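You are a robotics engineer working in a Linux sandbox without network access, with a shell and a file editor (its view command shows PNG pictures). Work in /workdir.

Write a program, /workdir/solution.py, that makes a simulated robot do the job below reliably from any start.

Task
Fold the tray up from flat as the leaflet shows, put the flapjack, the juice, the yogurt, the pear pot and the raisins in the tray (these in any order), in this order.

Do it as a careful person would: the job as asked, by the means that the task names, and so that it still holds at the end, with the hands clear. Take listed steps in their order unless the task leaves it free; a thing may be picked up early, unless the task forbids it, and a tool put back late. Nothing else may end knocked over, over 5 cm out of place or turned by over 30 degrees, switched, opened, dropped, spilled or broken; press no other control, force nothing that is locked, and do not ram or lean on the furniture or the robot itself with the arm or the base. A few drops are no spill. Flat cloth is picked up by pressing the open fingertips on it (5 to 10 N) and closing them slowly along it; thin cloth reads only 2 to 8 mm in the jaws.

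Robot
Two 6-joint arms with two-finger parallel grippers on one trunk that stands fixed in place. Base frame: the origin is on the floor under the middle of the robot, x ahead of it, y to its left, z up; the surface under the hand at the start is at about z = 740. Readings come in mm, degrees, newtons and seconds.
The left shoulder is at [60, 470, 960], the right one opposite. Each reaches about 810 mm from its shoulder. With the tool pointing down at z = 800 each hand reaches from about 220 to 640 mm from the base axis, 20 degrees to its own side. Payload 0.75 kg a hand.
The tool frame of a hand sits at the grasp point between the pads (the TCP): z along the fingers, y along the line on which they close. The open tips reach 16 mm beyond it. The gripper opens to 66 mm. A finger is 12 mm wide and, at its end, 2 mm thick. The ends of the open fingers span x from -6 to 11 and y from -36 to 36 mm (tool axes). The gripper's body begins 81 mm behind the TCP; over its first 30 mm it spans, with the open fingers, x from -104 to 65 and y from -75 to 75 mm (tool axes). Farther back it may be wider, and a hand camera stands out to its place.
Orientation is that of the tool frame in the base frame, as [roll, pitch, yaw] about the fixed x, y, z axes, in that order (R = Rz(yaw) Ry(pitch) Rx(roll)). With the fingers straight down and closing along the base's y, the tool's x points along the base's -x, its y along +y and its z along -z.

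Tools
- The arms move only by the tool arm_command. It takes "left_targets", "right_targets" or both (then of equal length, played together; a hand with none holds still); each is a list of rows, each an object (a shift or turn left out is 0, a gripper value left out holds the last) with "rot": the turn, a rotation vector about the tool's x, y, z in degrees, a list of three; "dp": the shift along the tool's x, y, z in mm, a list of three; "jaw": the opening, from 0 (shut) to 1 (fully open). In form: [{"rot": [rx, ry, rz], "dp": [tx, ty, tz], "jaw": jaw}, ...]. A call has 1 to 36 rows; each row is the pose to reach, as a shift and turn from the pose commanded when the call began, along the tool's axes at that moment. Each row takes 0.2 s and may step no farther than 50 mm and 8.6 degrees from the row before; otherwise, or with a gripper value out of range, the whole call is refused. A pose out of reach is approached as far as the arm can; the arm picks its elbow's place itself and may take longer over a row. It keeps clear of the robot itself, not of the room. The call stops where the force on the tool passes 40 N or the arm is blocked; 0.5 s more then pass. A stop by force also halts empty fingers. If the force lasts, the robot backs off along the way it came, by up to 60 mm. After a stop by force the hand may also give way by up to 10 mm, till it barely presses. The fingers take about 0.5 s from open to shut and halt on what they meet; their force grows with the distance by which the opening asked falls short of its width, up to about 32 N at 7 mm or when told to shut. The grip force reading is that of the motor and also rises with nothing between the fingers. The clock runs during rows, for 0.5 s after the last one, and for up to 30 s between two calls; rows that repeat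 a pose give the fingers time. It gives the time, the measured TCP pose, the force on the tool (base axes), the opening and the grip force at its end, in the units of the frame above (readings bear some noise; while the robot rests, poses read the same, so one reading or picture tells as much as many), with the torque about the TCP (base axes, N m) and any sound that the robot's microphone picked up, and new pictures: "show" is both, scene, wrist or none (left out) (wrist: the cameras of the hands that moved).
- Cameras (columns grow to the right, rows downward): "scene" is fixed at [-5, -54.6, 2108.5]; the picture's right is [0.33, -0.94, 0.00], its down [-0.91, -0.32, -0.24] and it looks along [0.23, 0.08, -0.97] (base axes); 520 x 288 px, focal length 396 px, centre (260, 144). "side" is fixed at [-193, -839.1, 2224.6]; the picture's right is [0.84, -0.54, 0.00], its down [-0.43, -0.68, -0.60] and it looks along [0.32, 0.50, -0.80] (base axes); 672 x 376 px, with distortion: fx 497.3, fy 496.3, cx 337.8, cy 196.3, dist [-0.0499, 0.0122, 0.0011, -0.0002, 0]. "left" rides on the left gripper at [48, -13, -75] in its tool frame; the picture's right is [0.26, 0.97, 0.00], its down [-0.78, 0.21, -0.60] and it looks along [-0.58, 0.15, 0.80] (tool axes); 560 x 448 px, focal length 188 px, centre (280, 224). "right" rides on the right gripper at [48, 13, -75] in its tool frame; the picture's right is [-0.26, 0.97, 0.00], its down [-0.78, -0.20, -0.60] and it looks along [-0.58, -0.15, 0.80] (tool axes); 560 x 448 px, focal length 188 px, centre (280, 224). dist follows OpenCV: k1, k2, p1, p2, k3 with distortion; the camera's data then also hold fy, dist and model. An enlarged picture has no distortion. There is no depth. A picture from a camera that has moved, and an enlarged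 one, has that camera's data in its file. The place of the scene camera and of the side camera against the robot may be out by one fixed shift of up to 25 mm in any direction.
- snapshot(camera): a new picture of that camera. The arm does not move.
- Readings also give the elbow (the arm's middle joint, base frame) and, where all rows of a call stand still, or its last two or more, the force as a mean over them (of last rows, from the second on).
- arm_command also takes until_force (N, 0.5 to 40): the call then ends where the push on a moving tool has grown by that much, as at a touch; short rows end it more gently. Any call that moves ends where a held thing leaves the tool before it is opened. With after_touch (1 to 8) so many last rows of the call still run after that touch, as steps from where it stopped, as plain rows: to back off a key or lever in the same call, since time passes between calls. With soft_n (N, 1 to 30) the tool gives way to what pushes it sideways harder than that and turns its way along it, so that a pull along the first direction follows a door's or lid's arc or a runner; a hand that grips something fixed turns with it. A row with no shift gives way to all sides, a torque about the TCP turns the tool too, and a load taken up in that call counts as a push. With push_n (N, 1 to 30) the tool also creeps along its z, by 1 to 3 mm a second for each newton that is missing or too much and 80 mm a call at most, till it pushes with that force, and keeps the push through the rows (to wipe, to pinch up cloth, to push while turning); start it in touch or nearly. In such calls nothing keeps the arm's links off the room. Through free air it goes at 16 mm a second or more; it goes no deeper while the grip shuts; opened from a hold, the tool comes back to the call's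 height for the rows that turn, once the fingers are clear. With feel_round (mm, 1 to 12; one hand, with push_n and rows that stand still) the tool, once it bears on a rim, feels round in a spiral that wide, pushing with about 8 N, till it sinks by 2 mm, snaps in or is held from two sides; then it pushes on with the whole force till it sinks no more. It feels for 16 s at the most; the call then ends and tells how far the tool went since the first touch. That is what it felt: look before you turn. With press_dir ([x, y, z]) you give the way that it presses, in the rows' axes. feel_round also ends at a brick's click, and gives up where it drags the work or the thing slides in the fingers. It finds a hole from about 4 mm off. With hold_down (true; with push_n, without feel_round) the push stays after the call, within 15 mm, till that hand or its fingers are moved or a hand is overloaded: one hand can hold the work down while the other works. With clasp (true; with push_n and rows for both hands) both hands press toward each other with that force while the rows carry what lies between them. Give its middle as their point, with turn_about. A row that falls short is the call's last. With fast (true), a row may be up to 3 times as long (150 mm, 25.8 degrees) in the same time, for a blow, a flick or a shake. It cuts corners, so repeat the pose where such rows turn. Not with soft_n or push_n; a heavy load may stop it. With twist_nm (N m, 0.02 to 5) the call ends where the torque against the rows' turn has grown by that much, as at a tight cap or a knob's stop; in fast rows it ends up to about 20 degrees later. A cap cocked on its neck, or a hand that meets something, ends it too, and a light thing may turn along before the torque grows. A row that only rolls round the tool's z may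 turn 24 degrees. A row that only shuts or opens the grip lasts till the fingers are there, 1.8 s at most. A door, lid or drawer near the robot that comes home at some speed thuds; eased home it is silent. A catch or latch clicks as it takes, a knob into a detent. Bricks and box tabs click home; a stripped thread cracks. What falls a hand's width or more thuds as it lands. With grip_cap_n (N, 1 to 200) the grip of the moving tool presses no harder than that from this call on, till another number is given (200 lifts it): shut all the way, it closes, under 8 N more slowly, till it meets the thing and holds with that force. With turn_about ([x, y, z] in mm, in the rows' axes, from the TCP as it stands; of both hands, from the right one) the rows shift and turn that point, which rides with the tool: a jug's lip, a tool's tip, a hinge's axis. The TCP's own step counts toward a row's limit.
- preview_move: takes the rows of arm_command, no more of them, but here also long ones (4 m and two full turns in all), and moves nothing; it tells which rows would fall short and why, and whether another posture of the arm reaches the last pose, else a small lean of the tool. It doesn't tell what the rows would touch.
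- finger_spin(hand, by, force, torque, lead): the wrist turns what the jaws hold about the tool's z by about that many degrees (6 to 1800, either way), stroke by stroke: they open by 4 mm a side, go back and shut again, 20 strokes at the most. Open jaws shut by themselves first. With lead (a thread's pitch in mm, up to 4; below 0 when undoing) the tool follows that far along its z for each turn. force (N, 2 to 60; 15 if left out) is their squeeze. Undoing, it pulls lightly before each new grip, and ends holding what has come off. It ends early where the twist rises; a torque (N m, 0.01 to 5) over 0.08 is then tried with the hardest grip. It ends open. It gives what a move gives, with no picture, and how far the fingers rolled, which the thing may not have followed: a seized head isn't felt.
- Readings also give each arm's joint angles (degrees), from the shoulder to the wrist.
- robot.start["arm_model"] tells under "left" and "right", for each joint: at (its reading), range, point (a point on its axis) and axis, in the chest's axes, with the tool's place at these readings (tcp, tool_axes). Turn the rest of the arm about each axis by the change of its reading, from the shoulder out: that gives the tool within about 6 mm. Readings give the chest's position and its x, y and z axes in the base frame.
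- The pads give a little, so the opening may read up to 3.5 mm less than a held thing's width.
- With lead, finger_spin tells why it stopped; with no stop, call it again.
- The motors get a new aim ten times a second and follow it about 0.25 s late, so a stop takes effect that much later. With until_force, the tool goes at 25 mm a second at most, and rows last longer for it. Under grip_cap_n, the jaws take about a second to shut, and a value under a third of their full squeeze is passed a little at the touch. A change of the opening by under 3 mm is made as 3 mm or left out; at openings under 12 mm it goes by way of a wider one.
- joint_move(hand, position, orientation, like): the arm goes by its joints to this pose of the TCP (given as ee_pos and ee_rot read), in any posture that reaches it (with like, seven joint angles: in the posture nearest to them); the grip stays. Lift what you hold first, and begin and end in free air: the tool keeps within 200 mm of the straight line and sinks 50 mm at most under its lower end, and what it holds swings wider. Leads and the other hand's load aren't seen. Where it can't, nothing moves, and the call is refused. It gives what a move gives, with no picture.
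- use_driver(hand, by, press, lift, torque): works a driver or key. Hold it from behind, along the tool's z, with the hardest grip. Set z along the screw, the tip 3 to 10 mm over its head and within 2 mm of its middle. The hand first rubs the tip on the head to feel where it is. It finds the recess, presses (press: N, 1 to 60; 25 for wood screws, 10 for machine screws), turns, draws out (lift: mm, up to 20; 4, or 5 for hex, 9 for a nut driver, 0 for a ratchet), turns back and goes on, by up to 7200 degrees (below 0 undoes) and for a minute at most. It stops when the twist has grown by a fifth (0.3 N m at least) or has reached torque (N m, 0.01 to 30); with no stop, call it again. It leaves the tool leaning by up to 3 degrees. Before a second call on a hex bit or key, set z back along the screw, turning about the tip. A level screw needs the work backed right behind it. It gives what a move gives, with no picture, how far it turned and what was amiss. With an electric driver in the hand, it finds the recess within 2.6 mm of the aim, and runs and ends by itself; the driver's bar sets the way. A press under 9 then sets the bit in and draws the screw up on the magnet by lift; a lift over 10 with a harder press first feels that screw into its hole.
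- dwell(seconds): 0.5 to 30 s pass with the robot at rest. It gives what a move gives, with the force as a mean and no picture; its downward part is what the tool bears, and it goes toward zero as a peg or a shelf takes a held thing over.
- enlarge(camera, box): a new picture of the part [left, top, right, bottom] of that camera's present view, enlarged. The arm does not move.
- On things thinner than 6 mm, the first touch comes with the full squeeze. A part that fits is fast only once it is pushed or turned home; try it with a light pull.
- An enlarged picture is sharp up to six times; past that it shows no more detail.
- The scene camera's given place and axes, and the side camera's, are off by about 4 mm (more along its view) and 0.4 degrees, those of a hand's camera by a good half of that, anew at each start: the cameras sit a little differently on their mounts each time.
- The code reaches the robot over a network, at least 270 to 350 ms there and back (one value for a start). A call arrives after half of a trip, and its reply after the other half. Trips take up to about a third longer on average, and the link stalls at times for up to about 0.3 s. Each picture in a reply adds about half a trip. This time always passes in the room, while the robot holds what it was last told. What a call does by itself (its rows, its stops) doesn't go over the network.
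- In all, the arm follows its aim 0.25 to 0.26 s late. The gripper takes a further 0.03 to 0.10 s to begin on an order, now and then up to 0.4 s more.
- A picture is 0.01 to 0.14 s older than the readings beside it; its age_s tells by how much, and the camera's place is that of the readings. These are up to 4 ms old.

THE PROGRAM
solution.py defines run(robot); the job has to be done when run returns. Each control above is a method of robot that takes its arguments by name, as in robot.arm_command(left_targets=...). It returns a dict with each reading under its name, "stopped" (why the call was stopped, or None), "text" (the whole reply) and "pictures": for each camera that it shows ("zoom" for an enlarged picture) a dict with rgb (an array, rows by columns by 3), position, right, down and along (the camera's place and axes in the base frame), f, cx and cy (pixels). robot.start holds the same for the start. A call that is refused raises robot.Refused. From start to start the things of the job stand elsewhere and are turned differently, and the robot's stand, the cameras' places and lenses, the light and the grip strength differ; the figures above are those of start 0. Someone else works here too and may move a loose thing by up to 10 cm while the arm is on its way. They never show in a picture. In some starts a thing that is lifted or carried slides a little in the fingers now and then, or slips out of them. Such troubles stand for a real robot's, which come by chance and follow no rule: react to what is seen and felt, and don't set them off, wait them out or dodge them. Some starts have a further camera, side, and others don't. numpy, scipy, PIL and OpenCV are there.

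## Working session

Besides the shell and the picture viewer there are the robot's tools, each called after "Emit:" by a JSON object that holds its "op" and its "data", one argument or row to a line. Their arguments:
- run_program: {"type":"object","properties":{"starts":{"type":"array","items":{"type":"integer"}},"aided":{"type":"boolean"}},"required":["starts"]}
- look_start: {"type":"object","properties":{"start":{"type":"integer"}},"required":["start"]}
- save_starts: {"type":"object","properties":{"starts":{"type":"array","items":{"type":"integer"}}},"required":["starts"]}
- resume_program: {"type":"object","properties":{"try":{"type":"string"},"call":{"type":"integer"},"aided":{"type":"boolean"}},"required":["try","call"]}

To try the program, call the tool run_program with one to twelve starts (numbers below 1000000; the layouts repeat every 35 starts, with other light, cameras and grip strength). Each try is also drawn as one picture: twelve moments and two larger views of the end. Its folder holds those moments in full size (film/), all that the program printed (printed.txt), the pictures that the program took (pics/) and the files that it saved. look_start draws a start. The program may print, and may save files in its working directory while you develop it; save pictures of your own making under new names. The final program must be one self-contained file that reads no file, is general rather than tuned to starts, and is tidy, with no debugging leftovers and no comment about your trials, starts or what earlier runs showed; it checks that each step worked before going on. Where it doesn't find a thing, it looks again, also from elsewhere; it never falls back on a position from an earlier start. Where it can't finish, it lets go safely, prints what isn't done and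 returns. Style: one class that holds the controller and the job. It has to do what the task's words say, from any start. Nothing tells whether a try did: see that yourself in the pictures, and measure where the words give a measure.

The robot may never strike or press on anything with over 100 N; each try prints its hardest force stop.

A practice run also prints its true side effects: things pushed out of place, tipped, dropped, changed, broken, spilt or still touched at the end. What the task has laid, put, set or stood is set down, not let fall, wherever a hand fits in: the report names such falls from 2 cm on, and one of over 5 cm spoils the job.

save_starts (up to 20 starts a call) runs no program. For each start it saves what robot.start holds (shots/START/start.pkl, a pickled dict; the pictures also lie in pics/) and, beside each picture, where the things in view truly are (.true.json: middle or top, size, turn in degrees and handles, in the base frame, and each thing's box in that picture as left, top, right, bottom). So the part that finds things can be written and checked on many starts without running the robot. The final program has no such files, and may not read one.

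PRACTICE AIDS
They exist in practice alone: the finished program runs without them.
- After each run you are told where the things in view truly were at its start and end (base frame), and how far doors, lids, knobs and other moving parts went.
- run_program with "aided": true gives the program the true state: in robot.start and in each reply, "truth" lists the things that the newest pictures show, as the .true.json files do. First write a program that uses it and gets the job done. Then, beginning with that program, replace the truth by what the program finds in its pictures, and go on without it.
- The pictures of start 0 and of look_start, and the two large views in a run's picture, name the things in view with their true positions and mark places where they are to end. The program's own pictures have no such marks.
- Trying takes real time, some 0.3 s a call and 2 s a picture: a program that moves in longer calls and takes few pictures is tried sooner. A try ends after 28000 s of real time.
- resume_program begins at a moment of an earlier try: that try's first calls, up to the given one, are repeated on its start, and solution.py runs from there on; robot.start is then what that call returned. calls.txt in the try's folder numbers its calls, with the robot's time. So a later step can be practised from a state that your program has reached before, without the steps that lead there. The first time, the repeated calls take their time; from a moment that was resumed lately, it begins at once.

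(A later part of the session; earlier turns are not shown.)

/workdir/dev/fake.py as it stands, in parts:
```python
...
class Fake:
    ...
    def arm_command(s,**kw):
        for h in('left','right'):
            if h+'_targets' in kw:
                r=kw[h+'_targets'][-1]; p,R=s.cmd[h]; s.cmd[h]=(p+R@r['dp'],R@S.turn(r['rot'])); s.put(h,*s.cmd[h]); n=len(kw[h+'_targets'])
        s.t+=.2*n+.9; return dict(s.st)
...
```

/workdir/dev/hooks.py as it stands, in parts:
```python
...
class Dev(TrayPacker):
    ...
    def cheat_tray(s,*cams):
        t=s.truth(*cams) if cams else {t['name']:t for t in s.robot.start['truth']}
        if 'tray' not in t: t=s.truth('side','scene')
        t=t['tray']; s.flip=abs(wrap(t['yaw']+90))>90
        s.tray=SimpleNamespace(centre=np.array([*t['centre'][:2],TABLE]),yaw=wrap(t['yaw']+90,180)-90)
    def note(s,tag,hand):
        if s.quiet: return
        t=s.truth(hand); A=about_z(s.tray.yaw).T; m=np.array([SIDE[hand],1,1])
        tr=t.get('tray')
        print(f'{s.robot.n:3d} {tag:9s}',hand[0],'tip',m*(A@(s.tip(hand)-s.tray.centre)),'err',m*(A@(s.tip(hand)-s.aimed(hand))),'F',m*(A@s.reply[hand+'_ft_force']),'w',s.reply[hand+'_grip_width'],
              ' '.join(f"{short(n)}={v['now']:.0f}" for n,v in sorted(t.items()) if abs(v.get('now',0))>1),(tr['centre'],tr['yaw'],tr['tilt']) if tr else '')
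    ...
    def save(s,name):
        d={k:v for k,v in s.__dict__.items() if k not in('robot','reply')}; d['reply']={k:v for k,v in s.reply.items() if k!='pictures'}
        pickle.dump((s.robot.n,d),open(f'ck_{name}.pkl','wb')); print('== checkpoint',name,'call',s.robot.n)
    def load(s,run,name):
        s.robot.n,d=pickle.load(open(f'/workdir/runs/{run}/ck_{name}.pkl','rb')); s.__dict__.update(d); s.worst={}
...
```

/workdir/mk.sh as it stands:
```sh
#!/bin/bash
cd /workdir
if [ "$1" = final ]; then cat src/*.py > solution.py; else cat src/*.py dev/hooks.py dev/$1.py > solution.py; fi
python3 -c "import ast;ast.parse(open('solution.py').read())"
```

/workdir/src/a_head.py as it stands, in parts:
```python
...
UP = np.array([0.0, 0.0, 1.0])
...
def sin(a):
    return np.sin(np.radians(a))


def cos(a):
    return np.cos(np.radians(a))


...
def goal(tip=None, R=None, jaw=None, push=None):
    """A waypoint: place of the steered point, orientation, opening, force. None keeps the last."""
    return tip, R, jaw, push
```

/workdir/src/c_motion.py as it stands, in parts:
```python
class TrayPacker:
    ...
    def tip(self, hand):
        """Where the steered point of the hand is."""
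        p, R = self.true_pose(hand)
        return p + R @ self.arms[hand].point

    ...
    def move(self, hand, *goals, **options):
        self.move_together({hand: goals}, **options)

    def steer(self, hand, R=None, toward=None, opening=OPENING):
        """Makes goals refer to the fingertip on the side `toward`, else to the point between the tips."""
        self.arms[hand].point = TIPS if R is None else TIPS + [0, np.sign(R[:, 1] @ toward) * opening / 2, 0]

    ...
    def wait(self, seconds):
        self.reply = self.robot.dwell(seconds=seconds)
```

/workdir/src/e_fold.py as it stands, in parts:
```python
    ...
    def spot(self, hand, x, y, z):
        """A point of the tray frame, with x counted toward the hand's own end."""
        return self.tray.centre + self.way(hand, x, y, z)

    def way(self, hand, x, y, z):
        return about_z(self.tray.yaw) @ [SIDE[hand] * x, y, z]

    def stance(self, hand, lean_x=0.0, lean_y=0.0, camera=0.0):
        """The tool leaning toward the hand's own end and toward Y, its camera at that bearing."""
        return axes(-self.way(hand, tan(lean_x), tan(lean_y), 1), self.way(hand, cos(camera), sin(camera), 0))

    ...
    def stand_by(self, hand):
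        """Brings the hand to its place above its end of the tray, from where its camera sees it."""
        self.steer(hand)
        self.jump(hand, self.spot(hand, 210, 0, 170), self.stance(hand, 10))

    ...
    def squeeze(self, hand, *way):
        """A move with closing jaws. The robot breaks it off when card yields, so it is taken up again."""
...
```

Emit:
{"op": "resume_program", "data": {
  "try": "034_start31",
  "call": 134,
  "aided": true
}}

```text
start 31: the program ran to its end; ended at 346 s after 38 calls; force stops 0; side effects: togo is still touched; picture: runs/041_start31/film.png
truly, at the start (base frame, mm): tray middle [396.0, -55.0, 741.0], turned -91.0 degrees; flapjack middle [475.0, -439.0, 751.0], turned 65.0 degrees; tray inside top [400.0, -55.0, 743.0], turned -91.0 degrees; juice middle [430.0, 334.0, 792.0], turned 59.0 degrees; yogurt middle [352.0, -473.0, 783.0], turned -104.0 degrees; pear pot middle [301.0, -353.0, 764.0], turned -169.0 degrees; raisins middle [366.0, 260.0, 776.0], turned 171.0 degrees; tray left outer wall middle [399.0, 85.0, 741.0], turned to 0.0 degrees (shut 90.0, open 0.0); tray right inner wall middle [392.0, -254.0, 741.0], turned to 0.0 degrees (shut 90.0, open 0.0); tray left front ear middle [297.0, 91.0, 741.0], turned to 0.0 degrees (shut 90.0, open 0.0); tray left wall top middle [399.0, 115.0, 741.0], turned to 0.0 degrees (shut 90.0, open 0.0); tray right wall top middle [392.0, -225.0, 741.0], turned to 0.0 degrees (shut 90.0, open 0.0); tray front wall middle [293.0, -53.0, 741.0], turned to 0.0 degrees (shut 90.0, open 0.0); tray left inner wall middle [400.0, 144.0, 741.0], turned to 0.0 degrees (shut 90.0, open 0.0); tray right outer wall middle [393.0, -195.0, 741.0],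 turned to 0.0 degrees (shut 90.0, open 0.0); tray right front ear middle [291.0, -198.0, 741.0], turned to 0.0 degrees (shut 90.0, open 0.0)
truly, at the end (base frame, mm): tray middle [384.0, -47.0, 741.0], turned -91.0 degrees; flapjack middle [475.0, -439.0, 751.0], turned 65.0 degrees; tray inside top [388.0, -47.0, 743.0], turned -91.0 degrees; juice middle [430.0, 334.0, 792.0], turned 59.0 degrees; yogurt middle [352.0, -473.0, 783.0], turned -104.0 degrees; pear pot middle [301.0, -353.0, 764.0], turned -169.0 degrees; raisins middle [366.0, 260.0, 776.0], turned 171.0 degrees; tray left back ear middle [431.0, 68.0, 770.0], turned to 80.2 degrees (shut 90.0, open 0.0); tray left front ear middle [342.0, 69.0, 769.0], turned to 81.5 degrees (shut 90.0, open 0.0); tray back wall middle [463.0, -48.0, 768.0], turned to 85.1 degrees (shut 90.0, open 0.0); tray front wall middle [306.0, -45.0, 768.0], turned to 86.4 degrees (shut 90.0, open 0.0); tray left outer wall middle [387.0, 93.0, 742.0], turned to 0.5 degrees (shut 90.0, open 0.0); tray left wall top middle [387.0, 123.0, 742.0], turned to -0.0 degrees (shut 90.0, open 0.0); tray right inner wall middle [382.0, -170.0, 805.0], turned to 34.4 degrees (shut 90.0, open 0.0); tray right wall top middle [381.0, -192.0, 786.0], turned to 56.8 degrees (shut 90.0, open 0.0); tray left inner wall middle [388.0, 152.0, 742.0], turned to -0.0 degrees (shut 90.0, open 0.0)
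truly, parts that move: tray left outer wall turns from 90 (shut) to 0 (open) degrees: 0 at the start, 0 to 0.5 on the way, 0.5 at the end; tray right inner wall turns from 90 (shut) to 0 (open) degrees: 0 at the start, 0 to 62.9 on the way, 34.4 at the end; tray left front ear turns from 90 (shut) to 0 (open) degrees: 0 at the start, 0 to 81.7 on the way, 81.5 at the end; tray left wall top turns from 90 (shut) to 0 (open) degrees: 0 at the start, 0 to 0 on the way, -0 at the end; tray right wall top turns from 90 (shut) to 0 (open) degrees: 0 at the start, 0 to 98.4 on the way, 56.8 at the end; tray front wall turns from 90 (shut) to 0 (open) degrees: 0 at the start, 0 to 87 on the way, 86.4 at the end; tray left inner wall turns from 90 (shut) to 0 (open) degrees: 0 at the start, 0 to 0 on the way, -0 at the end; tray right outer wall turns from 90 (shut) to 0 (open) degrees: 0 at the start, 0 to 91.3 on the way, 51.7 at the end
66.0 bw=86 fw=86 lbe=80 lfe=82 rbe=90 rfe=90 riw=63 row=89 rwt=97 ([384.0, -47.0, 741.0], -91.0, 0)
         [88.8, 97.1, 62.7] left Fz [4.6, -8.2, 19.1]
151 roll      r tip [130.2  -2.5  17.6] err [-7.8 -2.5  8.9] F [-12.9  -1.2  14.5] w 66.0 bw=86 fw=86 lbe=80 lfe=82 rbe=90 rfe=90 riw=63 row=89 rwt=97 ([384.0, -47.0, 741.0], -91.0, 0)
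         [88.8, 97.0, 62.9] left Fz [4.7, -9.1, 16.7]
153 roll      r tip [123.2   0.8  10.1] err [-4.7  0.8 -1.6] F [ 2.5 -3.1  2.1] w 66.0 bw=86 fw=86 lbe=80 lfe=82 rbe=90 rfe=90 riw=58 row=89 rwt=97 ([384.0, -47.0, 741.0], -91.0, 0)
         [88.7, 97.4, 58.4] left Fz [2.2, -5.6, 23.4]
155 up        r tip [117.4  -1.8  75.2] err [-0.6 -1.8 -4.8] F [-0.8 -0.  -2.5] w 65.9 bw=85 fw=86 lbe=80 lfe=82 rbe=84 rfe=85 riw=34 row=52 rwt=57 ([384.0, -47.0, 741.0], -91.0, 0)
         [52.2, 56.8, 34.4] left Fz [1.6, -2.3, 23.1]
159 touch     r tip [108.5  -0.5  58.4] err [-0.5 -0.5  0.4] F [ 0.1 -2.6  7.3] w 65.9 bw=85 fw=86 lbe=80 lfe=82 rbe=83 rfe=84 riw=42 row=50 rwt=74 ([384.0, -47.0, 741.0], -91.0, 0)
         [49.5, 73.6, 42.3] left Fz [2.7, -5.4, 24.0]
161 press6    r tip [108.8  -0.3  57.7] err [-0.2 -0.3 -0.3] F [-0.6 -3.6 11.9] w 65.9 bw=86 fw=86 lbe=80 lfe=82 rbe=84 rfe=84 riw=44 row=50 rwt=73 ([384.0, -47.0, 741.0], -91.0, 0)
         [49.5, 73.0, 44.0] left Fz [5.4, -7.9, 22.2]
163 press12   r tip [108.5  -0.2  56.5] err [-0.5 -0.2 -1.5] F [-4.1  2.5 13.5] w 65.9 bw=86 fw=86 lbe=80 lfe=82 rbe=84 rfe=84 riw=46 row=50 rwt=72 ([384.0, -47.0, 741.0], -91.0, 0)
         [49.5, 72.2, 46.4] left Fz [3.6, -6.8, 23.2]
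165 press18   r tip [109.   -0.4  55.8] err [ 0.  -0.4 -2.2] F [-4.8  3.6 15.7] w 65.9 bw=87 fw=87 lbe=80 lfe=82 rbe=85 rfe=85 riw=47 row=49 rwt=72 ([384.0, -47.0, 741.0], -91.0, 0)
         [49.3, 72.2, 47.1] left Fz [3.3, -7.0, 23.1]
167 press24   r tip [109.   -0.4  55.4] err [ 0.  -0.4 -2.6] F [-4.   0.9 20.8] w 65.9 bw=87 fw=87 lbe=80 lfe=82 rbe=85 rfe=85 riw=48 row=49 rwt=72 ([384.0, -47.0, 741.0], -91.0, 0)
         [49.2, 72.1, 47.6] left Fz [4.1, -7.3, 19.4]
170 done      r tip [210.3  -2.3 156.4] err [0. 0. 0.] F [-2.2  4.1  0.1] w 65.9 bw=85 fw=86 lbe=80 lfe=82 riw=34 rwt=57 ([384.0, -47.0, 741.0], -91.0, 0)
         [49.2, 56.8, 34.4] left Fz [1.0, -2.4, 24.3]
172 later     r tip [210.7  -3.1 156.4] err [ 0.5 -0.8  0. ] F [-2.9  4.7 -1.1] w 65.9 bw=85 fw=86 lbe=80 lfe=82 riw=34 rwt=57 ([384.0, -47.0, 741.0], -91.0, 0)
         [49.2, 56.8, 34.4] left Fz [1.9, -2.9, 24.5]
== checkpoint pressed call 172
```

```bash
cd /workdir && cat runs/041_start31/printed.txt | cut -c1-260
```

```text
139 roll      r tip [96.1  1.5 49.9] err [-0.1  1.5 -0.8] F [ 4.5 -3.1  3.4] w 65.8 bw=80 fw=82 lbe=80 lfe=82 rbe=96 rfe=96 riw=10 row=91 rwt=54 ([386.0, -42.0, 741.0], -91.0, 0)
         [91.2, 53.8, 9.6] left Fz [4.8, -4.3, 24.9]
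141 roll      r tip [97.   2.4 42.2] err [-1.9  2.4  4.2] F [ 1.9 -1.1 -0.3] w 65.9 bw=82 fw=82 lbe=80 lfe=82 rbe=98 rfe=97 riw=17 row=91 rwt=71 ([386.0, -42.0, 741.0], -91.0, 0)
         [91.3, 70.8, 16.6] left Fz [4.2, -6.0, 24.1]
143 roll      r tip [107.1   1.2  30.4] err [-2.7  1.2  3.4] F [ 2.  -1.6  3.9] w 66.0 bw=86 fw=86 lbe=80 lfe=82 rbe=91 rfe=91 riw=27 row=89 rwt=96 ([386.0, -42.0, 741.0], -91.0, 0)
         [89.1, 96.1, 26.9] left Fz [4.7, -5.3, 24.8]
145 roll      r tip [118.1   0.6  20.9] err [-4.8  0.6  2.1] F [ 1.8 -2.   4. ] w 66.0 bw=86 fw=86 lbe=80 lfe=82 rbe=90 rfe=90 riw=51 row=89 rwt=98 ([386.0, -42.0, 741.0], -91.0, 0)
         [88.9, 98.4, 50.8] left Fz [5.0, -5.4, 24.4]
147 roll      r tip [126.5  -2.4  19. ] err [-4.5 -2.4  1.2] F [-11.9   4.4  -1. ] w 66.0 bw=86 fw=86 lbe=80 lfe=82 rbe=90 rfe=90 riw=62 row=89 rwt=97 ([386.0, -43.0, 741.0], -91.0, 0)
         [88.8, 97.3, 62.4] left Fz [5.7, -7.6, 16.7]
149 roll      r tip [131.2  -3.8  20.8] err [-6.7 -3.8  3.1] F [-15.5   4.8  -1.2] w 66.0 bw=86 fw=86 lbe=80 lfe=82 rbe=90 rfe=90 riw=63 row=89 rwt=97 ([384.0, -47.0, 741.0], -91.0, 0)
         [88.8, 97.1, 62.7] left Fz [4.6, -8.2, 19.1]
151 roll      r tip [130.2  -2.5  17.6] err [-7.8 -2.5  8.9] F [-12.9  -1.2  14.5] w 66.0 bw=86 fw=86 lbe=80 lfe=82 rbe=90 rfe=90 riw=63 row=89 rwt=97 ([384.0, -47.0, 741.0], -91.0, 0)
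         [88.8, 97.0, 62.9] left Fz [4.7, -9.1, 16.7]
153 roll      r tip [123.2   0.8  10.1] err [-4.7  0.8 -1.6] F [ 2.5 -3.1  2.1] w 66.0 bw=86 fw=86 lbe=80 lfe=82 rbe=90 rfe=90 riw=58 row=89 rwt=97 ([384.0, -47.0, 741.0], -91.0, 0)
         [88.7, 97.4, 58.4] left Fz [2.2, -5.6, 23.4]
155 up        r tip [117.4  -1.8  75.2] err [-0.6 -1.8 -4.8] F [-0.8 -0.  -2.5] w 65.9 bw=85 fw=86 lbe=80 lfe=82 rbe=84 rfe=85 riw=34 row=52 rwt=57 ([384.0, -47.0, 741.0], -91.0, 0)
         [52.2, 56.8, 34.4] left Fz [1.6, -2.3, 23.1]
159 touch     r tip [108.5  -0.5  58.4] err [-0.5 -0.5  0.4] F [ 0.1 -2.6  7.3] w 65.9 bw=85 fw=86 lbe=80 lfe=82 rbe=83 rfe=84 riw=42 row=50 rwt=74 ([384.0, -47.0, 741.0], -91.0, 0)
         [49.5, 73.6, 42.3] left Fz [2.7, -5.4, 24.0]
161 press6    r tip [108.8  -0.3  57.7] err [-0.2 -0.3 -0.3] F [-0.6 -3.6 11.9] w 65.9 bw=86 fw=86 lbe=80 lfe=82 rbe=84 rfe=84 riw=44 row=50 rwt=73 ([384.0, -47.0, 741.0], -91.0, 0)
         [49.5, 73.0, 44.0] left Fz [5.4, -7.9, 22.2]
163 press12   r tip [108.5  -0.2  56.5] err [-0.5 -0.2 -1.5] F [-4.1  2.5 13.5] w 65.9 bw=86 fw=86 lbe=80 lfe=82 rbe=84 rfe=84 riw=46 row=50 rwt=72 ([384.0, -47.0, 741.0], -91.0, 0)
         [49.5, 72.2, 46.4] left Fz [3.6, -6.8, 23.2]
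165 press18   r tip [109.   -0.4  55.8] err [ 0.  -0.4 -2.2] F [-4.8  3.6 15.7] w 65.9 bw=87 fw=87 lbe=80 lfe=82 rbe=85 rfe=85 riw=47 row=49 rwt=72 ([384.0, -47.0, 741.0], -91.0, 0)
         [49.3, 72.2, 47.1] left Fz [3.3, -7.0, 23.1]
167 press24   r tip [109.   -0.4  55.4] err [ 0.  -0.4 -2.6] F [-4.   0.9 20.8] w 65.9 bw=87 fw=87 lbe=80 lfe=82 rbe=85 rfe=85 riw=48 row=49 rwt=72 ([384.0, -47.0, 741.0], -91.0, 0)
         [49.2, 72.1, 47.6] left Fz [4.1, -7.3, 19.4]
170 done      r tip [210.3  -2.3 156.4] err [0. 0. 0.] F [-2.2  4.1  0.1] w 65.9 bw=85 fw=86 lbe=80 lfe=82 riw=34 rwt=57 ([384.0, -47.0, 741.0], -91.0, 0)
         [49.2, 56.8, 34.4] left Fz [1.0, -2.4, 24.3]
172 later     r tip [210.7  -3.1 156.4] err [ 0.5 -0.8  0. ] F [-2.9  4.7 -1.1] w 65.9 bw=85 fw=86 lbe=80 lfe=82 riw=34 rwt=57 ([384.0, -47.0, 741.0], -91.0, 0)
         [49.2, 56.8, 34.4] left Fz [1.9, -2.9, 24.5]
== checkpoint pressed call 172
```

```bash
cd /workdir && cat > dev/f4.py <<'EOF'
def exp(j):
    j.load('034_start31','end'); h=hand='right'; self=j
    j.cheat_tray(h)
    def N(tag):
        ff=j.reply[h+'_finger_force']
        j.note(tag,h); t=j.known
        print('        ',[t['tray right '+n]['now'] for n in('outer wall','wall top','inner wall')],'left Fz',j.reply['left_ft_force'],'ff',ff)
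    def fingers(x, z, lean, opening, push=None):
        R = self.stance(hand, lean, 0, -90)
        return goal(self.spot(hand, x + opening / 2 * cos(lean), 0, z - opening / 2 * sin(lean)), R, opening, push)
    out=j.way(h,1,0,0)
    self.steer(hand)
    self.move(hand, fingers(205, 125, 50, 66), fingers(195, 72, 50, 66), free=True)
    self.move(hand, fingers(160, 72, 50, 66), fingers(135, 80, 50, 66), fingers(110, 85, 50, 66), step=15)
    j.move(h,fingers(90, 84, 50, 66), fingers(75, 76, 50, 66),fingers(72, 66, 41, 66), fingers(70, 54, 29, 66),fingers(72, 42, 17, 66), fingers(77, 31, 7, 66),
           fingers(80, 18, 0, 60), fingers(82, 7, 0, 55),step=7,angle=4); N('low')
    j.save('low')
    j.squeeze(h,goal(j.spot(h,109.8,0,7),jaw=0),goal(),goal()); N('pinch')
    j.move(h,goal(j.tip(h),push=-15*UP),goal()); N('down')
    j.move(h,goal(jaw=20),goal(),goal()); N('open')
    j.move(h,goal(jaw=40),goal(push=0*UP),goal(j.spot(h,109,0,80))); N('up')
    j.cheat_tray(h)
    j.move(h,goal(j.spot(h,109,0,80),j.stance(h),66),goal(j.spot(h,109,0,68)),free=True)
    j.move(h,goal(j.spot(h,109,0,58)),step=3); N('touch')
    for f in (6,12,18,24):
        j.move(h,goal(push=-f*UP),goal()); N('press%d'%f)
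    j.move(h,goal(push=0*UP),goal(j.spot(h,109,0,100))); j.stand_by(h); N('done'); j.wait(10); N('later'); j.save('pressed')
EOF
./mk.sh f4
```

```text
(no output)
```

Emit:
{"op": "resume_program", "data": {
  "try": "034_start31",
  "call": 134,
  "aided": true
}}

```text
start 31: the program ran to its end; ended at 308 s after 10 calls; force stops 0; side effects: togo is still touched; picture: runs/042_start31/film.png
truly, at the start (base frame, mm): tray middle [396.0, -55.0, 741.0], turned -91.0 degrees; flapjack middle [475.0, -439.0, 751.0], turned 65.0 degrees; tray inside top [400.0, -55.0, 743.0], turned -91.0 degrees; juice middle [430.0, 334.0, 792.0], turned 59.0 degrees; yogurt middle [352.0, -473.0, 783.0], turned -104.0 degrees; pear pot middle [301.0, -353.0, 764.0], turned -169.0 degrees; raisins middle [366.0, 260.0, 776.0], turned 171.0 degrees; tray left outer wall middle [399.0, 85.0, 741.0], turned to 0.0 degrees (shut 90.0, open 0.0); tray right inner wall middle [392.0, -254.0, 741.0], turned to 0.0 degrees (shut 90.0, open 0.0); tray left front ear middle [297.0, 91.0, 741.0], turned to 0.0 degrees (shut 90.0, open 0.0); tray left wall top middle [399.0, 115.0, 741.0], turned to 0.0 degrees (shut 90.0, open 0.0); tray right wall top middle [392.0, -225.0, 741.0], turned to 0.0 degrees (shut 90.0, open 0.0); tray front wall middle [293.0, -53.0, 741.0], turned to 0.0 degrees (shut 90.0, open 0.0); tray left inner wall middle [400.0, 144.0, 741.0], turned to 0.0 degrees (shut 90.0, open 0.0); tray right outer wall middle [393.0, -195.0, 741.0], turned to 0.0 degrees (shut 90.0, open 0.0); tray right front ear middle [291.0, -198.0, 741.0], turned to 0.0 degrees (shut 90.0, open 0.0)
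truly, at the end (base frame, mm): tray middle [387.0, -41.0, 741.0], turned -91.0 degrees; flapjack middle [475.0, -439.0, 751.0], turned 65.0 degrees; tray inside top [391.0, -41.0, 743.0], turned -91.0 degrees; juice middle [430.0, 334.0, 792.0], turned 59.0 degrees; yogurt middle [352.0, -473.0, 783.0], turned -104.0 degrees; raisins middle [366.0, 260.0, 776.0], turned 171.0 degrees; tray right outer wall middle [385.0, -155.0, 768.0], turned to 89.5 degrees (shut 90.0, open 0.0); tray right inner wall middle [385.0, -148.0, 770.0], turned to 98.6 degrees (shut 90.0, open 0.0); tray right wall top middle [385.0, -151.0, 795.0], turned to 80.5 degrees (shut 90.0, open 0.0); tray right front ear middle [342.0, -151.0, 768.0], turned to 89.6 degrees (shut 90.0, open 0.0); tray back wall middle [464.0, -42.0, 768.0], turned to 87.3 degrees (shut 90.0, open 0.0); tray left back ear middle [432.0, 74.0, 768.0], turned to 80.2 degrees (shut 90.0, open 0.0); tray left front ear middle [344.0, 74.0, 768.0], turned to 81.6 degrees (shut 90.0, open 0.0); tray front wall middle [309.0, -40.0, 768.0], turned to 87.4 degrees (shut 90.0, open 0.0); tray left outer wall middle [388.0, 99.0, 742.0], turned to 0.1 degrees (shut 90.0, open 0.0); tray left wall top middle [389.0, 129.0, 742.0], turned to -0.0 degrees (shut 90.0, open 0.0)
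truly, parts that move: tray left outer wall turns from 90 (shut) to 0 (open) degrees: 0 at the start, 0 to 0.1 on the way, 0.1 at the end; tray right inner wall turns from 90 (shut) to 0 (open) degrees: 0 at the start, 0 to 109.5 on the way, 98.6 at the end; tray left front ear turns from 90 (shut) to 0 (open) degrees: 0 at the start, 0 to 81.7 on the way, 81.6 at the end; tray left wall top turns from 90 (shut) to 0 (open) degrees: 0 at the start, 0 to 0 on the way, -0 at the end; tray right wall top turns from 90 (shut) to 0 (open) degrees: 0 at the start, 0 to 97.6 on the way, 80.5 at the end; tray front wall turns from 90 (shut) to 0 (open) degrees: 0 at the start, 0 to 87.4 on the way, 87.4 at the end; tray left inner wall turns from 90 (shut) to 0 (open) degrees: 0 at the start, 0 to 0 on the way, 0 at the end; tray right outer wall turns from 90 (shut) to 0 (open) degrees: 0 at the start, 0 to 90 on the way, 89.5 at the end
139 low       r tip [105.4  -1.1   6.9] err [-4.1 -1.1 -0.1] F [ 1.2 -2.3  2.9] w 54.9 bw=86 fw=86 lbe=80 lfe=82 rbe=90 rfe=90 riw=50 row=88 rwt=98 ([386.0, -42.0, 741.0], -91.0, 0)
         [88.5, 97.6, 49.6] left Fz [5.1, -4.6, 24.5] ff 1.3
== checkpoint low call 139
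141 pinch     r tip [109.2   0.2   5.8] err [-0.6  0.2 -1.2] F [ 7.  -6.3  9.2] w 8.5 bw=86 fw=86 lbe=80 lfe=82 rbe=90 rfe=90 riw=109 row=90 rwt=71 ([387.0, -41.0, 741.0], -91.0, 0)
         [90.0, 70.6, 109.4] left Fz [2.6, -3.6, 20.9] ff 17.1
   !! 142 heard: click, click
143 down      r tip [109.2   0.4   4. ] err [ 0.   0.1 -1.8] F [-4.4  4.3 18.8] w 8.5 bw=87 fw=87 lbe=80 lfe=82 rbe=90 rfe=90 riw=100 row=90 rwt=81 ([387.0, -41.0, 741.0], -91.0, 0)
         [90.0, 80.8, 99.6] left Fz [4.9, -4.8, 21.9] ff 17.1
   !! 144 right hand out of reach, approached as far as the arm can: row 1 (row 1: the arm can't take that pose from this posture; short by 0.0 mm and 4.0 degrees)
SETBACK a move ended early: out of reach
```

```bash
cd /workdir && cat runs/042_start31/printed.txt | cut -c1-260
```

```text
139 low       r tip [105.4  -1.1   6.9] err [-4.1 -1.1 -0.1] F [ 1.2 -2.3  2.9] w 54.9 bw=86 fw=86 lbe=80 lfe=82 rbe=90 rfe=90 riw=50 row=88 rwt=98 ([386.0, -42.0, 741.0], -91.0, 0)
         [88.5, 97.6, 49.6] left Fz [5.1, -4.6, 24.5] ff 1.3
== checkpoint low call 139
141 pinch     r tip [109.2   0.2   5.8] err [-0.6  0.2 -1.2] F [ 7.  -6.3  9.2] w 8.5 bw=86 fw=86 lbe=80 lfe=82 rbe=90 rfe=90 riw=109 row=90 rwt=71 ([387.0, -41.0, 741.0], -91.0, 0)
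         [90.0, 70.6, 109.4] left Fz [2.6, -3.6, 20.9] ff 17.1
   !! 142 heard: click, click
143 down      r tip [109.2   0.4   4. ] err [ 0.   0.1 -1.8] F [-4.4  4.3 18.8] w 8.5 bw=87 fw=87 lbe=80 lfe=82 rbe=90 rfe=90 riw=100 row=90 rwt=81 ([387.0, -41.0, 741.0], -91.0, 0)
         [90.0, 80.8, 99.6] left Fz [4.9, -4.8, 21.9] ff 17.1
   !! 144 right hand out of reach, approached as far as the arm can: row 1 (row 1: the arm can't take that pose from this posture; short by 0.0 mm and 4.0 degrees)
SETBACK a move ended early: out of reach
```

```bash
cd /workdir && cat > dev/f4.py <<'EOF'
def exp(j):
    j.load('042_start31','low'); h=hand='right'; self=j
    def N(tag):
        ff=j.reply[h+'_finger_force']
        j.note(tag,h); t=j.known
        print('        ',[t['tray right '+n]['now'] for n in('outer wall','wall top','inner wall')],'left Fz',j.reply['left_ft_force'],'ff',ff, j.reply[h+'_ee_pos'],j.reply[h+'_ee_rot'])
    j.squeeze(h,goal(j.spot(h,109.8,0,9),jaw=0),goal(),goal()); N('pinch')
    j.move(h,goal(j.tip(h),push=-15*UP),goal()); N('down')
    print('cmd',j.arms[h].commanded[0],Rotation.from_matrix(j.arms[h].commanded[1]).as_euler('xyz',degrees=True))
    print(j.robot.preview_move(right_targets=[{'jaw':0.3},{'jaw':0.3}])['text'])
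    j.reply=j.robot.arm_command(right_targets=[{'jaw':0.3},{'jaw':0.3},{'jaw':0.3}]); print(j.reply['text']); N('open')
    j.reply=j.robot.arm_command(right_targets=[{},{}]); N('zero')
    for k in range(4):
        j.reply=j.robot.arm_command(right_targets=[{'dp':[0,0,-10]}]); N('up10')
EOF
./mk.sh f4
```

```text
(no output)
```

Emit:
{"op": "resume_program", "data": {
  "try": "042_start31",
  "call": 139,
  "aided": true
}}

```text
start 31: the program ran to its end; ended at 317 s after 17 calls; force stops 0; side effects: togo is still touched; togo right inner is still touched; picture: runs/043_start31/film.png
truly, at the start (base frame, mm): tray middle [396.0, -55.0, 741.0], turned -91.0 degrees; flapjack middle [475.0, -439.0, 751.0], turned 65.0 degrees; tray inside top [400.0, -55.0, 743.0], turned -91.0 degrees; juice middle [430.0, 334.0, 792.0], turned 59.0 degrees; yogurt middle [352.0, -473.0, 783.0], turned -104.0 degrees; pear pot middle [301.0, -353.0, 764.0], turned -169.0 degrees; raisins middle [366.0, 260.0, 776.0], turned 171.0 degrees; tray left outer wall middle [399.0, 85.0, 741.0], turned to 0.0 degrees (shut 90.0, open 0.0); tray right inner wall middle [392.0, -254.0, 741.0], turned to 0.0 degrees (shut 90.0, open 0.0); tray left front ear middle [297.0, 91.0, 741.0], turned to 0.0 degrees (shut 90.0, open 0.0); tray left wall top middle [399.0, 115.0, 741.0], turned to 0.0 degrees (shut 90.0, open 0.0); tray right wall top middle [392.0, -225.0, 741.0], turned to 0.0 degrees (shut 90.0, open 0.0); tray front wall middle [293.0, -53.0, 741.0], turned to 0.0 degrees (shut 90.0, open 0.0); tray left inner wall middle [400.0, 144.0, 741.0], turned to 0.0 degrees (shut 90.0, open 0.0); tray right outer wall middle [393.0, -195.0,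 741.0], turned to 0.0 degrees (shut 90.0, open 0.0); tray right front ear middle [291.0, -198.0, 741.0], turned to 0.0 degrees (shut 90.0, open 0.0)
truly, at the end (base frame, mm): tray middle [383.0, -45.0, 741.0], turned -92.0 degrees; flapjack middle [475.0, -439.0, 751.0], turned 65.0 degrees; tray inside top [387.0, -45.0, 743.0], turned -92.0 degrees; juice middle [430.0, 334.0, 792.0], turned 59.0 degrees; yogurt middle [352.0, -473.0, 783.0], turned -104.0 degrees; raisins middle [366.0, 260.0, 776.0], turned 171.0 degrees; tray right outer wall middle [380.0, -158.0, 768.0], turned to 89.6 degrees (shut 90.0, open 0.0); tray right inner wall middle [380.0, -151.0, 769.0], turned to 99.5 degrees (shut 90.0, open 0.0); tray right wall top middle [380.0, -155.0, 795.0], turned to 80.9 degrees (shut 90.0, open 0.0); tray right front ear middle [337.0, -153.0, 768.0], turned to 89.6 degrees (shut 90.0, open 0.0); tray left back ear middle [430.0, 70.0, 768.0], turned to 80.2 degrees (shut 90.0, open 0.0); tray back wall middle [461.0, -47.0, 768.0], turned to 87.5 degrees (shut 90.0, open 0.0); tray left front ear middle [343.0, 72.0, 768.0], turned to 81.5 degrees (shut 90.0, open 0.0); tray front wall middle [305.0, -42.0, 768.0], turned to 87.6 degrees (shut 90.0, open 0.0); tray left outer wall middle [387.0, 95.0, 742.0], turned to 0.1 degrees (shut 90.0, open 0.0); tray left wall top middle [388.0, 125.0, 742.0], turned to -0.0 degrees (shut 90.0, open 0.0)
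truly, parts that move: tray left outer wall turns from 90 (shut) to 0 (open) degrees: 0 at the start, 0 to 0.1 on the way, 0.1 at the end; tray right inner wall turns from 90 (shut) to 0 (open) degrees: 0 at the start, 0 to 110.2 on the way, 99.5 at the end; tray left front ear turns from 90 (shut) to 0 (open) degrees: 0 at the start, 0 to 81.7 on the way, 81.5 at the end; tray left wall top turns from 90 (shut) to 0 (open) degrees: 0 at the start, 0 to 0 on the way, -0 at the end; tray right wall top turns from 90 (shut) to 0 (open) degrees: 0 at the start, 0 to 97.6 on the way, 80.9 at the end; tray front wall turns from 90 (shut) to 0 (open) degrees: 0 at the start, 0 to 87.6 on the way, 87.6 at the end; tray left inner wall turns from 90 (shut) to 0 (open) degrees: 0 at the start, 0 to 0 on the way, 0 at the end; tray right outer wall turns from 90 (shut) to 0 (open) degrees: 0 at the start, 0 to 90 on the way, 89.6 at the end
 0.2
left_joint angles: [49.3, 48.4, 0.0, 77.1, 27.8, 37.8, 121.3]
left_elbow: [232.0, 270.0, 1114.9]
right_ee_pos: [384.3, -150.5, 764.2]
right_ee_rot: [178.0, -0.3, 179.1]
right_ft_force: [-1.6, -1.4, 0.2]
right_mean force: [-0.78, -0.83, 0.19]
right_wrist_torque: [0.06, -0.15, -0.02]
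right_grip_width: 19.5
right_finger_force: 0.2
right_joint angles: [43.9, 36.9, 0.0, 94.9, 2.3, 47.1, 43.2]
right_elbow: [224.0, -311.9, 1164.0]
right hand out of reach, approached as far as the arm can: row 1 (row 1: the arm can't take that pose from this posture; short by 0.0 mm and 4.0 degrees)
right joints allow a turn about the tool's z of: [130.0, -210.0]
chest position: [-0.2, 0.0, 960.0]
chest axes: [[1.0, 0.0, 0.0003], [0.0, 1.0, 0.0], [-0.0003, 0.0, 1.0]]
146 open      r tip [109.6  -1.4   6.2] err [ 0.1 -0.4 -1.8] F [ 1.4 -1.6  0.2] w 19.5 bw=87 fw=87 lbe=80 lfe=82 rbe=90 rfe=90 riw=99 row=90 rwt=80 ([386.0, -42.0, 741.0], -91.0, 0)
         [89.5, 80.0, 99.1] left Fz [2.1, -3.0, 23.8] ff 0.2 [384.3, -150.5, 764.2] [178.0, -0.3, 179.1]
148 zero      r tip [109.6  -1.4   6.2] err [ 0.1 -0.4 -1.8] F [ 0.7 -1.   0. ] w 19.5 bw=87 fw=87 lbe=80 lfe=82 rbe=90 rfe=90 riw=99 row=90 rwt=80 ([386.0, -42.0, 741.0], -91.0, 0)
         [89.5, 80.0, 99.1] left Fz [3.0, -3.5, 23.6] ff 0.0 [384.3, -150.5, 764.2] [178.0, -0.3, 179.1]
150 up10      r tip [114.6  -6.5   1.8] err [ 5.1 -5.5 -6.1] F [-8.3  8.9  7.7] w 20.4 bw=88 fw=88 lbe=80 lfe=82 rbe=90 rfe=90 riw=100 row=90 rwt=81 ([386.0, -42.0, 741.0], -91.0, 0)
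         [89.6, 80.8, 99.6] left Fz [5.1, -5.4, 23.0] ff 2.2 [378.9, -156.2, 760.0] [176.7, 1.1, 178.7]
152 up10      r tip [115.3 -12.7   1.9] err [  5.8 -11.7  -6.1] F [-10.4   8.1  -2.9] w 20.7 bw=88 fw=88 lbe=80 lfe=82 rbe=90 rfe=90 riw=100 row=90 rwt=81 ([386.0, -42.0, 741.0], -91.0, 0)
         [89.6, 80.9, 99.5] left Fz [2.0, -3.1, 22.7] ff 3.5 [372.8, -156.6, 760.0] [177.1, 0.5, 178.9]
154 up10      r tip [117.3 -18.1   4.5] err [  7.8 -17.1  -3.4] F [-10.9   5.   -6.4] w 20.8 bw=88 fw=88 lbe=80 lfe=82 rbe=90 rfe=90 riw=100 row=90 rwt=81 ([384.0, -44.0, 741.0], -92.0, 0)
         [89.6, 80.9, 99.5] left Fz [2.7, -5.2, 20.3] ff 4.5 [367.5, -158.2, 762.5] [177.7, -0.5, 178.9]
156 up10      r tip [118.1 -20.   11.9] err [  8.6 -19.    4. ] F [-11.5   4.2  -8.3] w 20.9 bw=88 fw=88 lbe=80 lfe=82 rbe=90 rfe=90 riw=100 row=90 rwt=81 ([383.0, -45.0, 741.0], -92.0, 0)
         [89.6, 80.9, 99.5] left Fz [2.0, -6.7, 18.4] ff 4.4 [365.6, -158.8, 769.8] [178.0, -0.9, 179.0]
```

```bash
cd /workdir && cat runs/043_start31/printed.txt | cut -c1-260; wc -l dev/t*.py dev/pnp0.py dev/fake.py; cat dev/pnp0.py
```

```text
141 pinch     r tip [109.5  -1.    7.9] err [-0.3 -1.  -1.1] F [-0.3  1.2 -0.3] w 8.5 bw=86 fw=86 lbe=80 lfe=82 rbe=90 rfe=90 riw=110 row=90 rwt=70 ([386.0, -42.0, 741.0], -91.0, 0)
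         [90.0, 69.8, 110.2] left Fz [3.3, -4.2, 21.1] ff 16.3 [384.7, -150.2, 765.9] [178.4, -0.6, 179.3]
143 down      r tip [109.7  -1.3   6. ] err [ 0.2 -0.3 -2. ] F [-7.3  7.8 14.6] w 8.6 bw=86 fw=86 lbe=80 lfe=82 rbe=90 rfe=90 riw=100 row=90 rwt=80 ([386.0, -42.0, 741.0], -91.0, 0)
         [89.6, 80.3, 100.1] left Fz [4.8, -5.8, 21.4] ff 16.3 [384.4, -150.6, 764.0] [178.1, -0.3, 179.1]
cmd [ 372.4 -158.7  750.2] [-179.9   -2.3  179.4]
every row is in reach
   !! 145 right hand out of reach, approached as far as the arm can: row 1 (row 1: the arm can't take that pose from this posture; short by 0.0 mm and 4.0 degrees)
t: 308.4
left_ee_pos: [390.8, -2.3, 760.9]
left_ee_rot: [179.1, -25.8, -88.1]
left_ft_force: [2.1, -3.0, 23.8]
left_mean force: [2.09, -2.61, 22.87]
left_wrist_torque: [-0.17, -0.2, 0.03]
left_grip_width: 23.7
left_finger_force: 0.2
left_joint angles: [49.3, 48.4, 0.0, 77.1, 27.8, 37.8, 121.3]
left_elbow: [232.0, 270.0, 1114.9]
right_ee_pos: [384.3, -150.5, 764.2]
right_ee_rot: [178.0, -0.3, 179.1]
right_ft_force: [-1.6, -1.4, 0.2]
right_mean force: [-0.78, -0.83, 0.19]
right_wrist_torque: [0.06, -0.15, -0.02]
right_grip_width: 19.5
right_finger_force: 0.2
right_joint angles: [43.9, 36.9, 0.0, 94.9, 2.3, 47.1, 43.2]
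right_elbow: [224.0, -311.9, 1164.0]
right hand out of reach, approached as far as the arm can: row 1 (row 1: the arm can't take that pose from this posture; short by 0.0 mm and 4.0 degrees)
right joints allow a turn about the tool's z of: [130.0, -210.0]
chest position: [-0.2, 0.0, 960.0]
chest axes: [[1.0, 0.0, 0.0003], [0.0, 1.0, 0.0], [-0.0003, 0.0, 1.0]]
146 open      r tip [109.6  -1.4   6.2] err [ 0.1 -0.4 -1.8] F [ 1.4 -1.6  0.2] w 19.5 bw=87 fw=87 lbe=80 lfe=82 rbe=90 rfe=90 riw=99 row=90 rwt=80 ([386.0, -42.0, 741.0], -91.0, 0)
         [89.5, 80.0, 99.1] left Fz [2.1, -3.0, 23.8] ff 0.2 [384.3, -150.5, 764.2] [178.0, -0.3, 179.1]
148 zero      r tip [109.6  -1.4   6.2] err [ 0.1 -0.4 -1.8] F [ 0.7 -1.   0. ] w 19.5 bw=87 fw=87 lbe=80 lfe=82 rbe=90 rfe=90 riw=99 row=90 rwt=80 ([386.0, -42.0, 741.0], -91.0, 0)
         [89.5, 80.0, 99.1] left Fz [3.0, -3.5, 23.6] ff 0.0 [384.3, -150.5, 764.2] [178.0, -0.3, 179.1]
150 up10      r tip [114.6  -6.5   1.8] err [ 5.1 -5.5 -6.1] F [-8.3  8.9  7.7] w 20.4 bw=88 fw=88 lbe=80 lfe=82 rbe=90 rfe=90 riw=100 row=90 rwt=81 ([386.0, -42.0, 741.0], -91.0, 0)
         [89.6, 80.8, 99.6] left Fz [5.1, -5.4, 23.0] ff 2.2 [378.9, -156.2, 760.0] [176.7, 1.1, 178.7]
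152 up10      r tip [115.3 -12.7   1.9] err [  5.8 -11.7  -6.1] F [-10.4   8.1  -2.9] w 20.7 bw=88 fw=88 lbe=80 lfe=82 rbe=90 rfe=90 riw=100 row=90 rwt=81 ([386.0, -42.0, 741.0], -91.0, 0)
         [89.6, 80.9, 99.5] left Fz [2.0, -3.1, 22.7] ff 3.5 [372.8, -156.6, 760.0] [177.1, 0.5, 178.9]
154 up10      r tip [117.3 -18.1   4.5] err [  7.8 -17.1  -3.4] F [-10.9   5.   -6.4] w 20.8 bw=88 fw=88 lbe=80 lfe=82 rbe=90 rfe=90 riw=100 row=90 rwt=81 ([384.0, -44.0, 741.0], -92.0, 0)
         [89.6, 80.9, 99.5] left Fz [2.7, -5.2, 20.3] ff 4.5 [367.5, -158.2, 762.5] [177.7, -0.5, 178.9]
156 up10      r tip [118.1 -20.   11.9] err [  8.6 -19.    4. ] F [-11.5   4.2  -8.3] w 20.9 bw=88 fw=88 lbe=80 lfe=82 rbe=90 rfe=90 riw=100 row=90 rwt=81 ([383.0, -45.0, 741.0], -92.0, 0)
         [89.6, 80.9, 99.5] left Fz [2.0, -6.7, 18.4] ff 4.4 [365.6, -158.8, 769.8] [178.0, -0.9, 179.0]
   10 dev/t1.py
   22 dev/t2.py
   21 dev/t3.py
   26 dev/t4.py
   22 dev/t5.py
   13 dev/t6.py
    8 dev/t7.py
   25 dev/t8.py
   59 dev/pnp0.py
   21 dev/fake.py
  227 total
from scipy.optimize import least_squares
from scipy.ndimage import map_coordinates
QUAD=[(0,129.8),(110,129.8),(110,127.8),(158,123.7),(182.5,111.5),(182.5,83),(179,79.2),(167,79.2),(167,73.7),(224.5,71),(224.5,56),None,(224.5,24),(224.5,0)]
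SLOT=[(104.3,24.6),(108.8,24.6),(108.8,56.2),(104.3,56.2),(104.3,24.6)]
def outline(step=5):
    P=[];N=[]
    for poly in (QUAD,SLOT):
        for a,c in zip(poly,poly[1:]):
            if a is None or c is None: continue
            a=np.array(a,float);c=np.array(c,float); L=np.linalg.norm(c-a)
            if L<4: continue
            n=max(1,int(L/step)); d=(c-a)/L
            for i in range(n):
                for sx in (1,-1):
                    for sy in (1,-1):
                        p=a+(c-a)*(i+.5)/n; P.append([p[0]*sx,p[1]*sy,2.9]); N.append([-d[1]*sx,d[0]*sy,0])
    return np.array(P),np.array(N)
OP,ON=outline()
def cam_of(pic): return np.array(pic['position']), Rot.from_matrix(np.column_stack([pic['right'],pic['down'],pic['along']])).as_matrix()
def proj(pic,c,R,P):
    d=(P-c)@R; z=np.maximum(d[:,2],1e-3)
    return np.stack([pic['cx']+pic['f']*d[:,0]/z-.5,pic['cy']+pic['f']*d[:,1]/z-.5],-1),d[:,2]
def classes(rgb):
    f=cv2.GaussianBlur(rgb.astype(np.float32),(0,0),0.7); r,g,b=f[...,0],f[...,1],f[...,2]; s=r+g+b+1
    k=(r-g)/s; card=(k>0.045)&(k<0.2)&(g>b*1.12)&(r>70)
    green=(k<0.012)&(g>b*1.04)&(g>45)
    return card.astype(np.float32),green.astype(np.float32),f
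def pnp(pic,Tc,TR,dbg=None):
    c,R=cam_of(pic); c0,R0=c,R; card,green,f=classes(pic['rgb']); H,W=card.shape
    P=OP@TR.T+Tc; N=ON@TR.T
    for rng in (45,30,16,8,4,3):
        uv,z=proj(pic,c,R,P); t=proj(pic,c,R,P+np.cross(N,[0,0,1.]))[0]-uv; t/=np.linalg.norm(t,axis=1)[:,None]+1e-9
        n=np.stack([t[:,1],-t[:,0]],1); n*=np.sign(np.sum(n*(proj(pic,c,R,P+N)[0]-uv),1))[:,None]
        ok=(z>20)&(uv[:,0]>3)&(uv[:,0]<W-4)&(uv[:,1]>3)&(uv[:,1]<H-4)
        s=np.arange(-rng-6,rng+6.1,0.5); S=uv[:,None]+s[None,:,None]*n[:,None]
        g=lambda im: map_coordinates(im,[S[...,1],S[...,0]],order=1,cval=0)
        C,G,Rr=g(card),g(green),g(f[...,0])
        m=len(s); idx=np.arange(12,m-12)
        side=(np.sum((c-P)*N,1)>0)
        sc=np.mean([C[:,idx-k] for k in (2,3,4,5)],0)*np.max([G[:,idx+k] for k in (3,5,8,11)],0)*(1-np.mean([C[:,idx+k] for k in (2,3)],0))
        grad=(Rr[:,idx-1]-Rr[:,idx+1])
        val=(sc>0.7)*grad*np.exp(-(s[idx]/rng)**2)
        j=val.argmax(1); ok&=val.max(1)>3
        ar=np.arange(len(P)); jj=np.clip(j,1,len(idx)-2); a,b_,d=grad[ar,jj-1],grad[ar,jj],grad[ar,jj+1]
        off=s[idx][j]+0.5*np.clip(0.5*(a-d)/np.minimum(a-2*b_+d,-1e-3),-1,1)
        Q=uv+off[:,None]*n
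        def res(x):
            cc=c+x[:3]; RR=rv(x[3:])@R
            return np.concatenate([np.sum((proj(pic,cc,RR,P[ok])[0]-Q[ok])*n[ok],1),(cc-c0)/30,tv(RR@R0.T)/10])
        r=least_squares(res,np.zeros(6),loss='cauchy',f_scale=max(0.5,rng/6)); c=c+r.x[:3]; R=rv(r.x[3:])@R
    e=r.fun[:-6]
    if dbg is not None:
        im=cv2.resize(pic['rgb'],None,fx=2,fy=2); uv,z=proj(pic,c,R,P)
        for p,o in zip(uv[z>20],ok[z>20]): cv2.circle(im,(int(p[0]*2+1),int(p[1]*2+1)),2,(0,0,255) if o else (255,0,0),-1)
        dbg.append(im)
    return c,R,np.median(np.abs(e)),int(np.sum(np.abs(e)<1)),int(ok.sum())
def true_tool(pic,pose,Tc,TR,dbg=None):
    c,R,e,n,m=pnp(pic,Tc,TR,dbg); c0,R0=cam_of(pic); D=R@R0.T
    return c+D@(pose[0]-c0), D@pose[1], e,n,m
```

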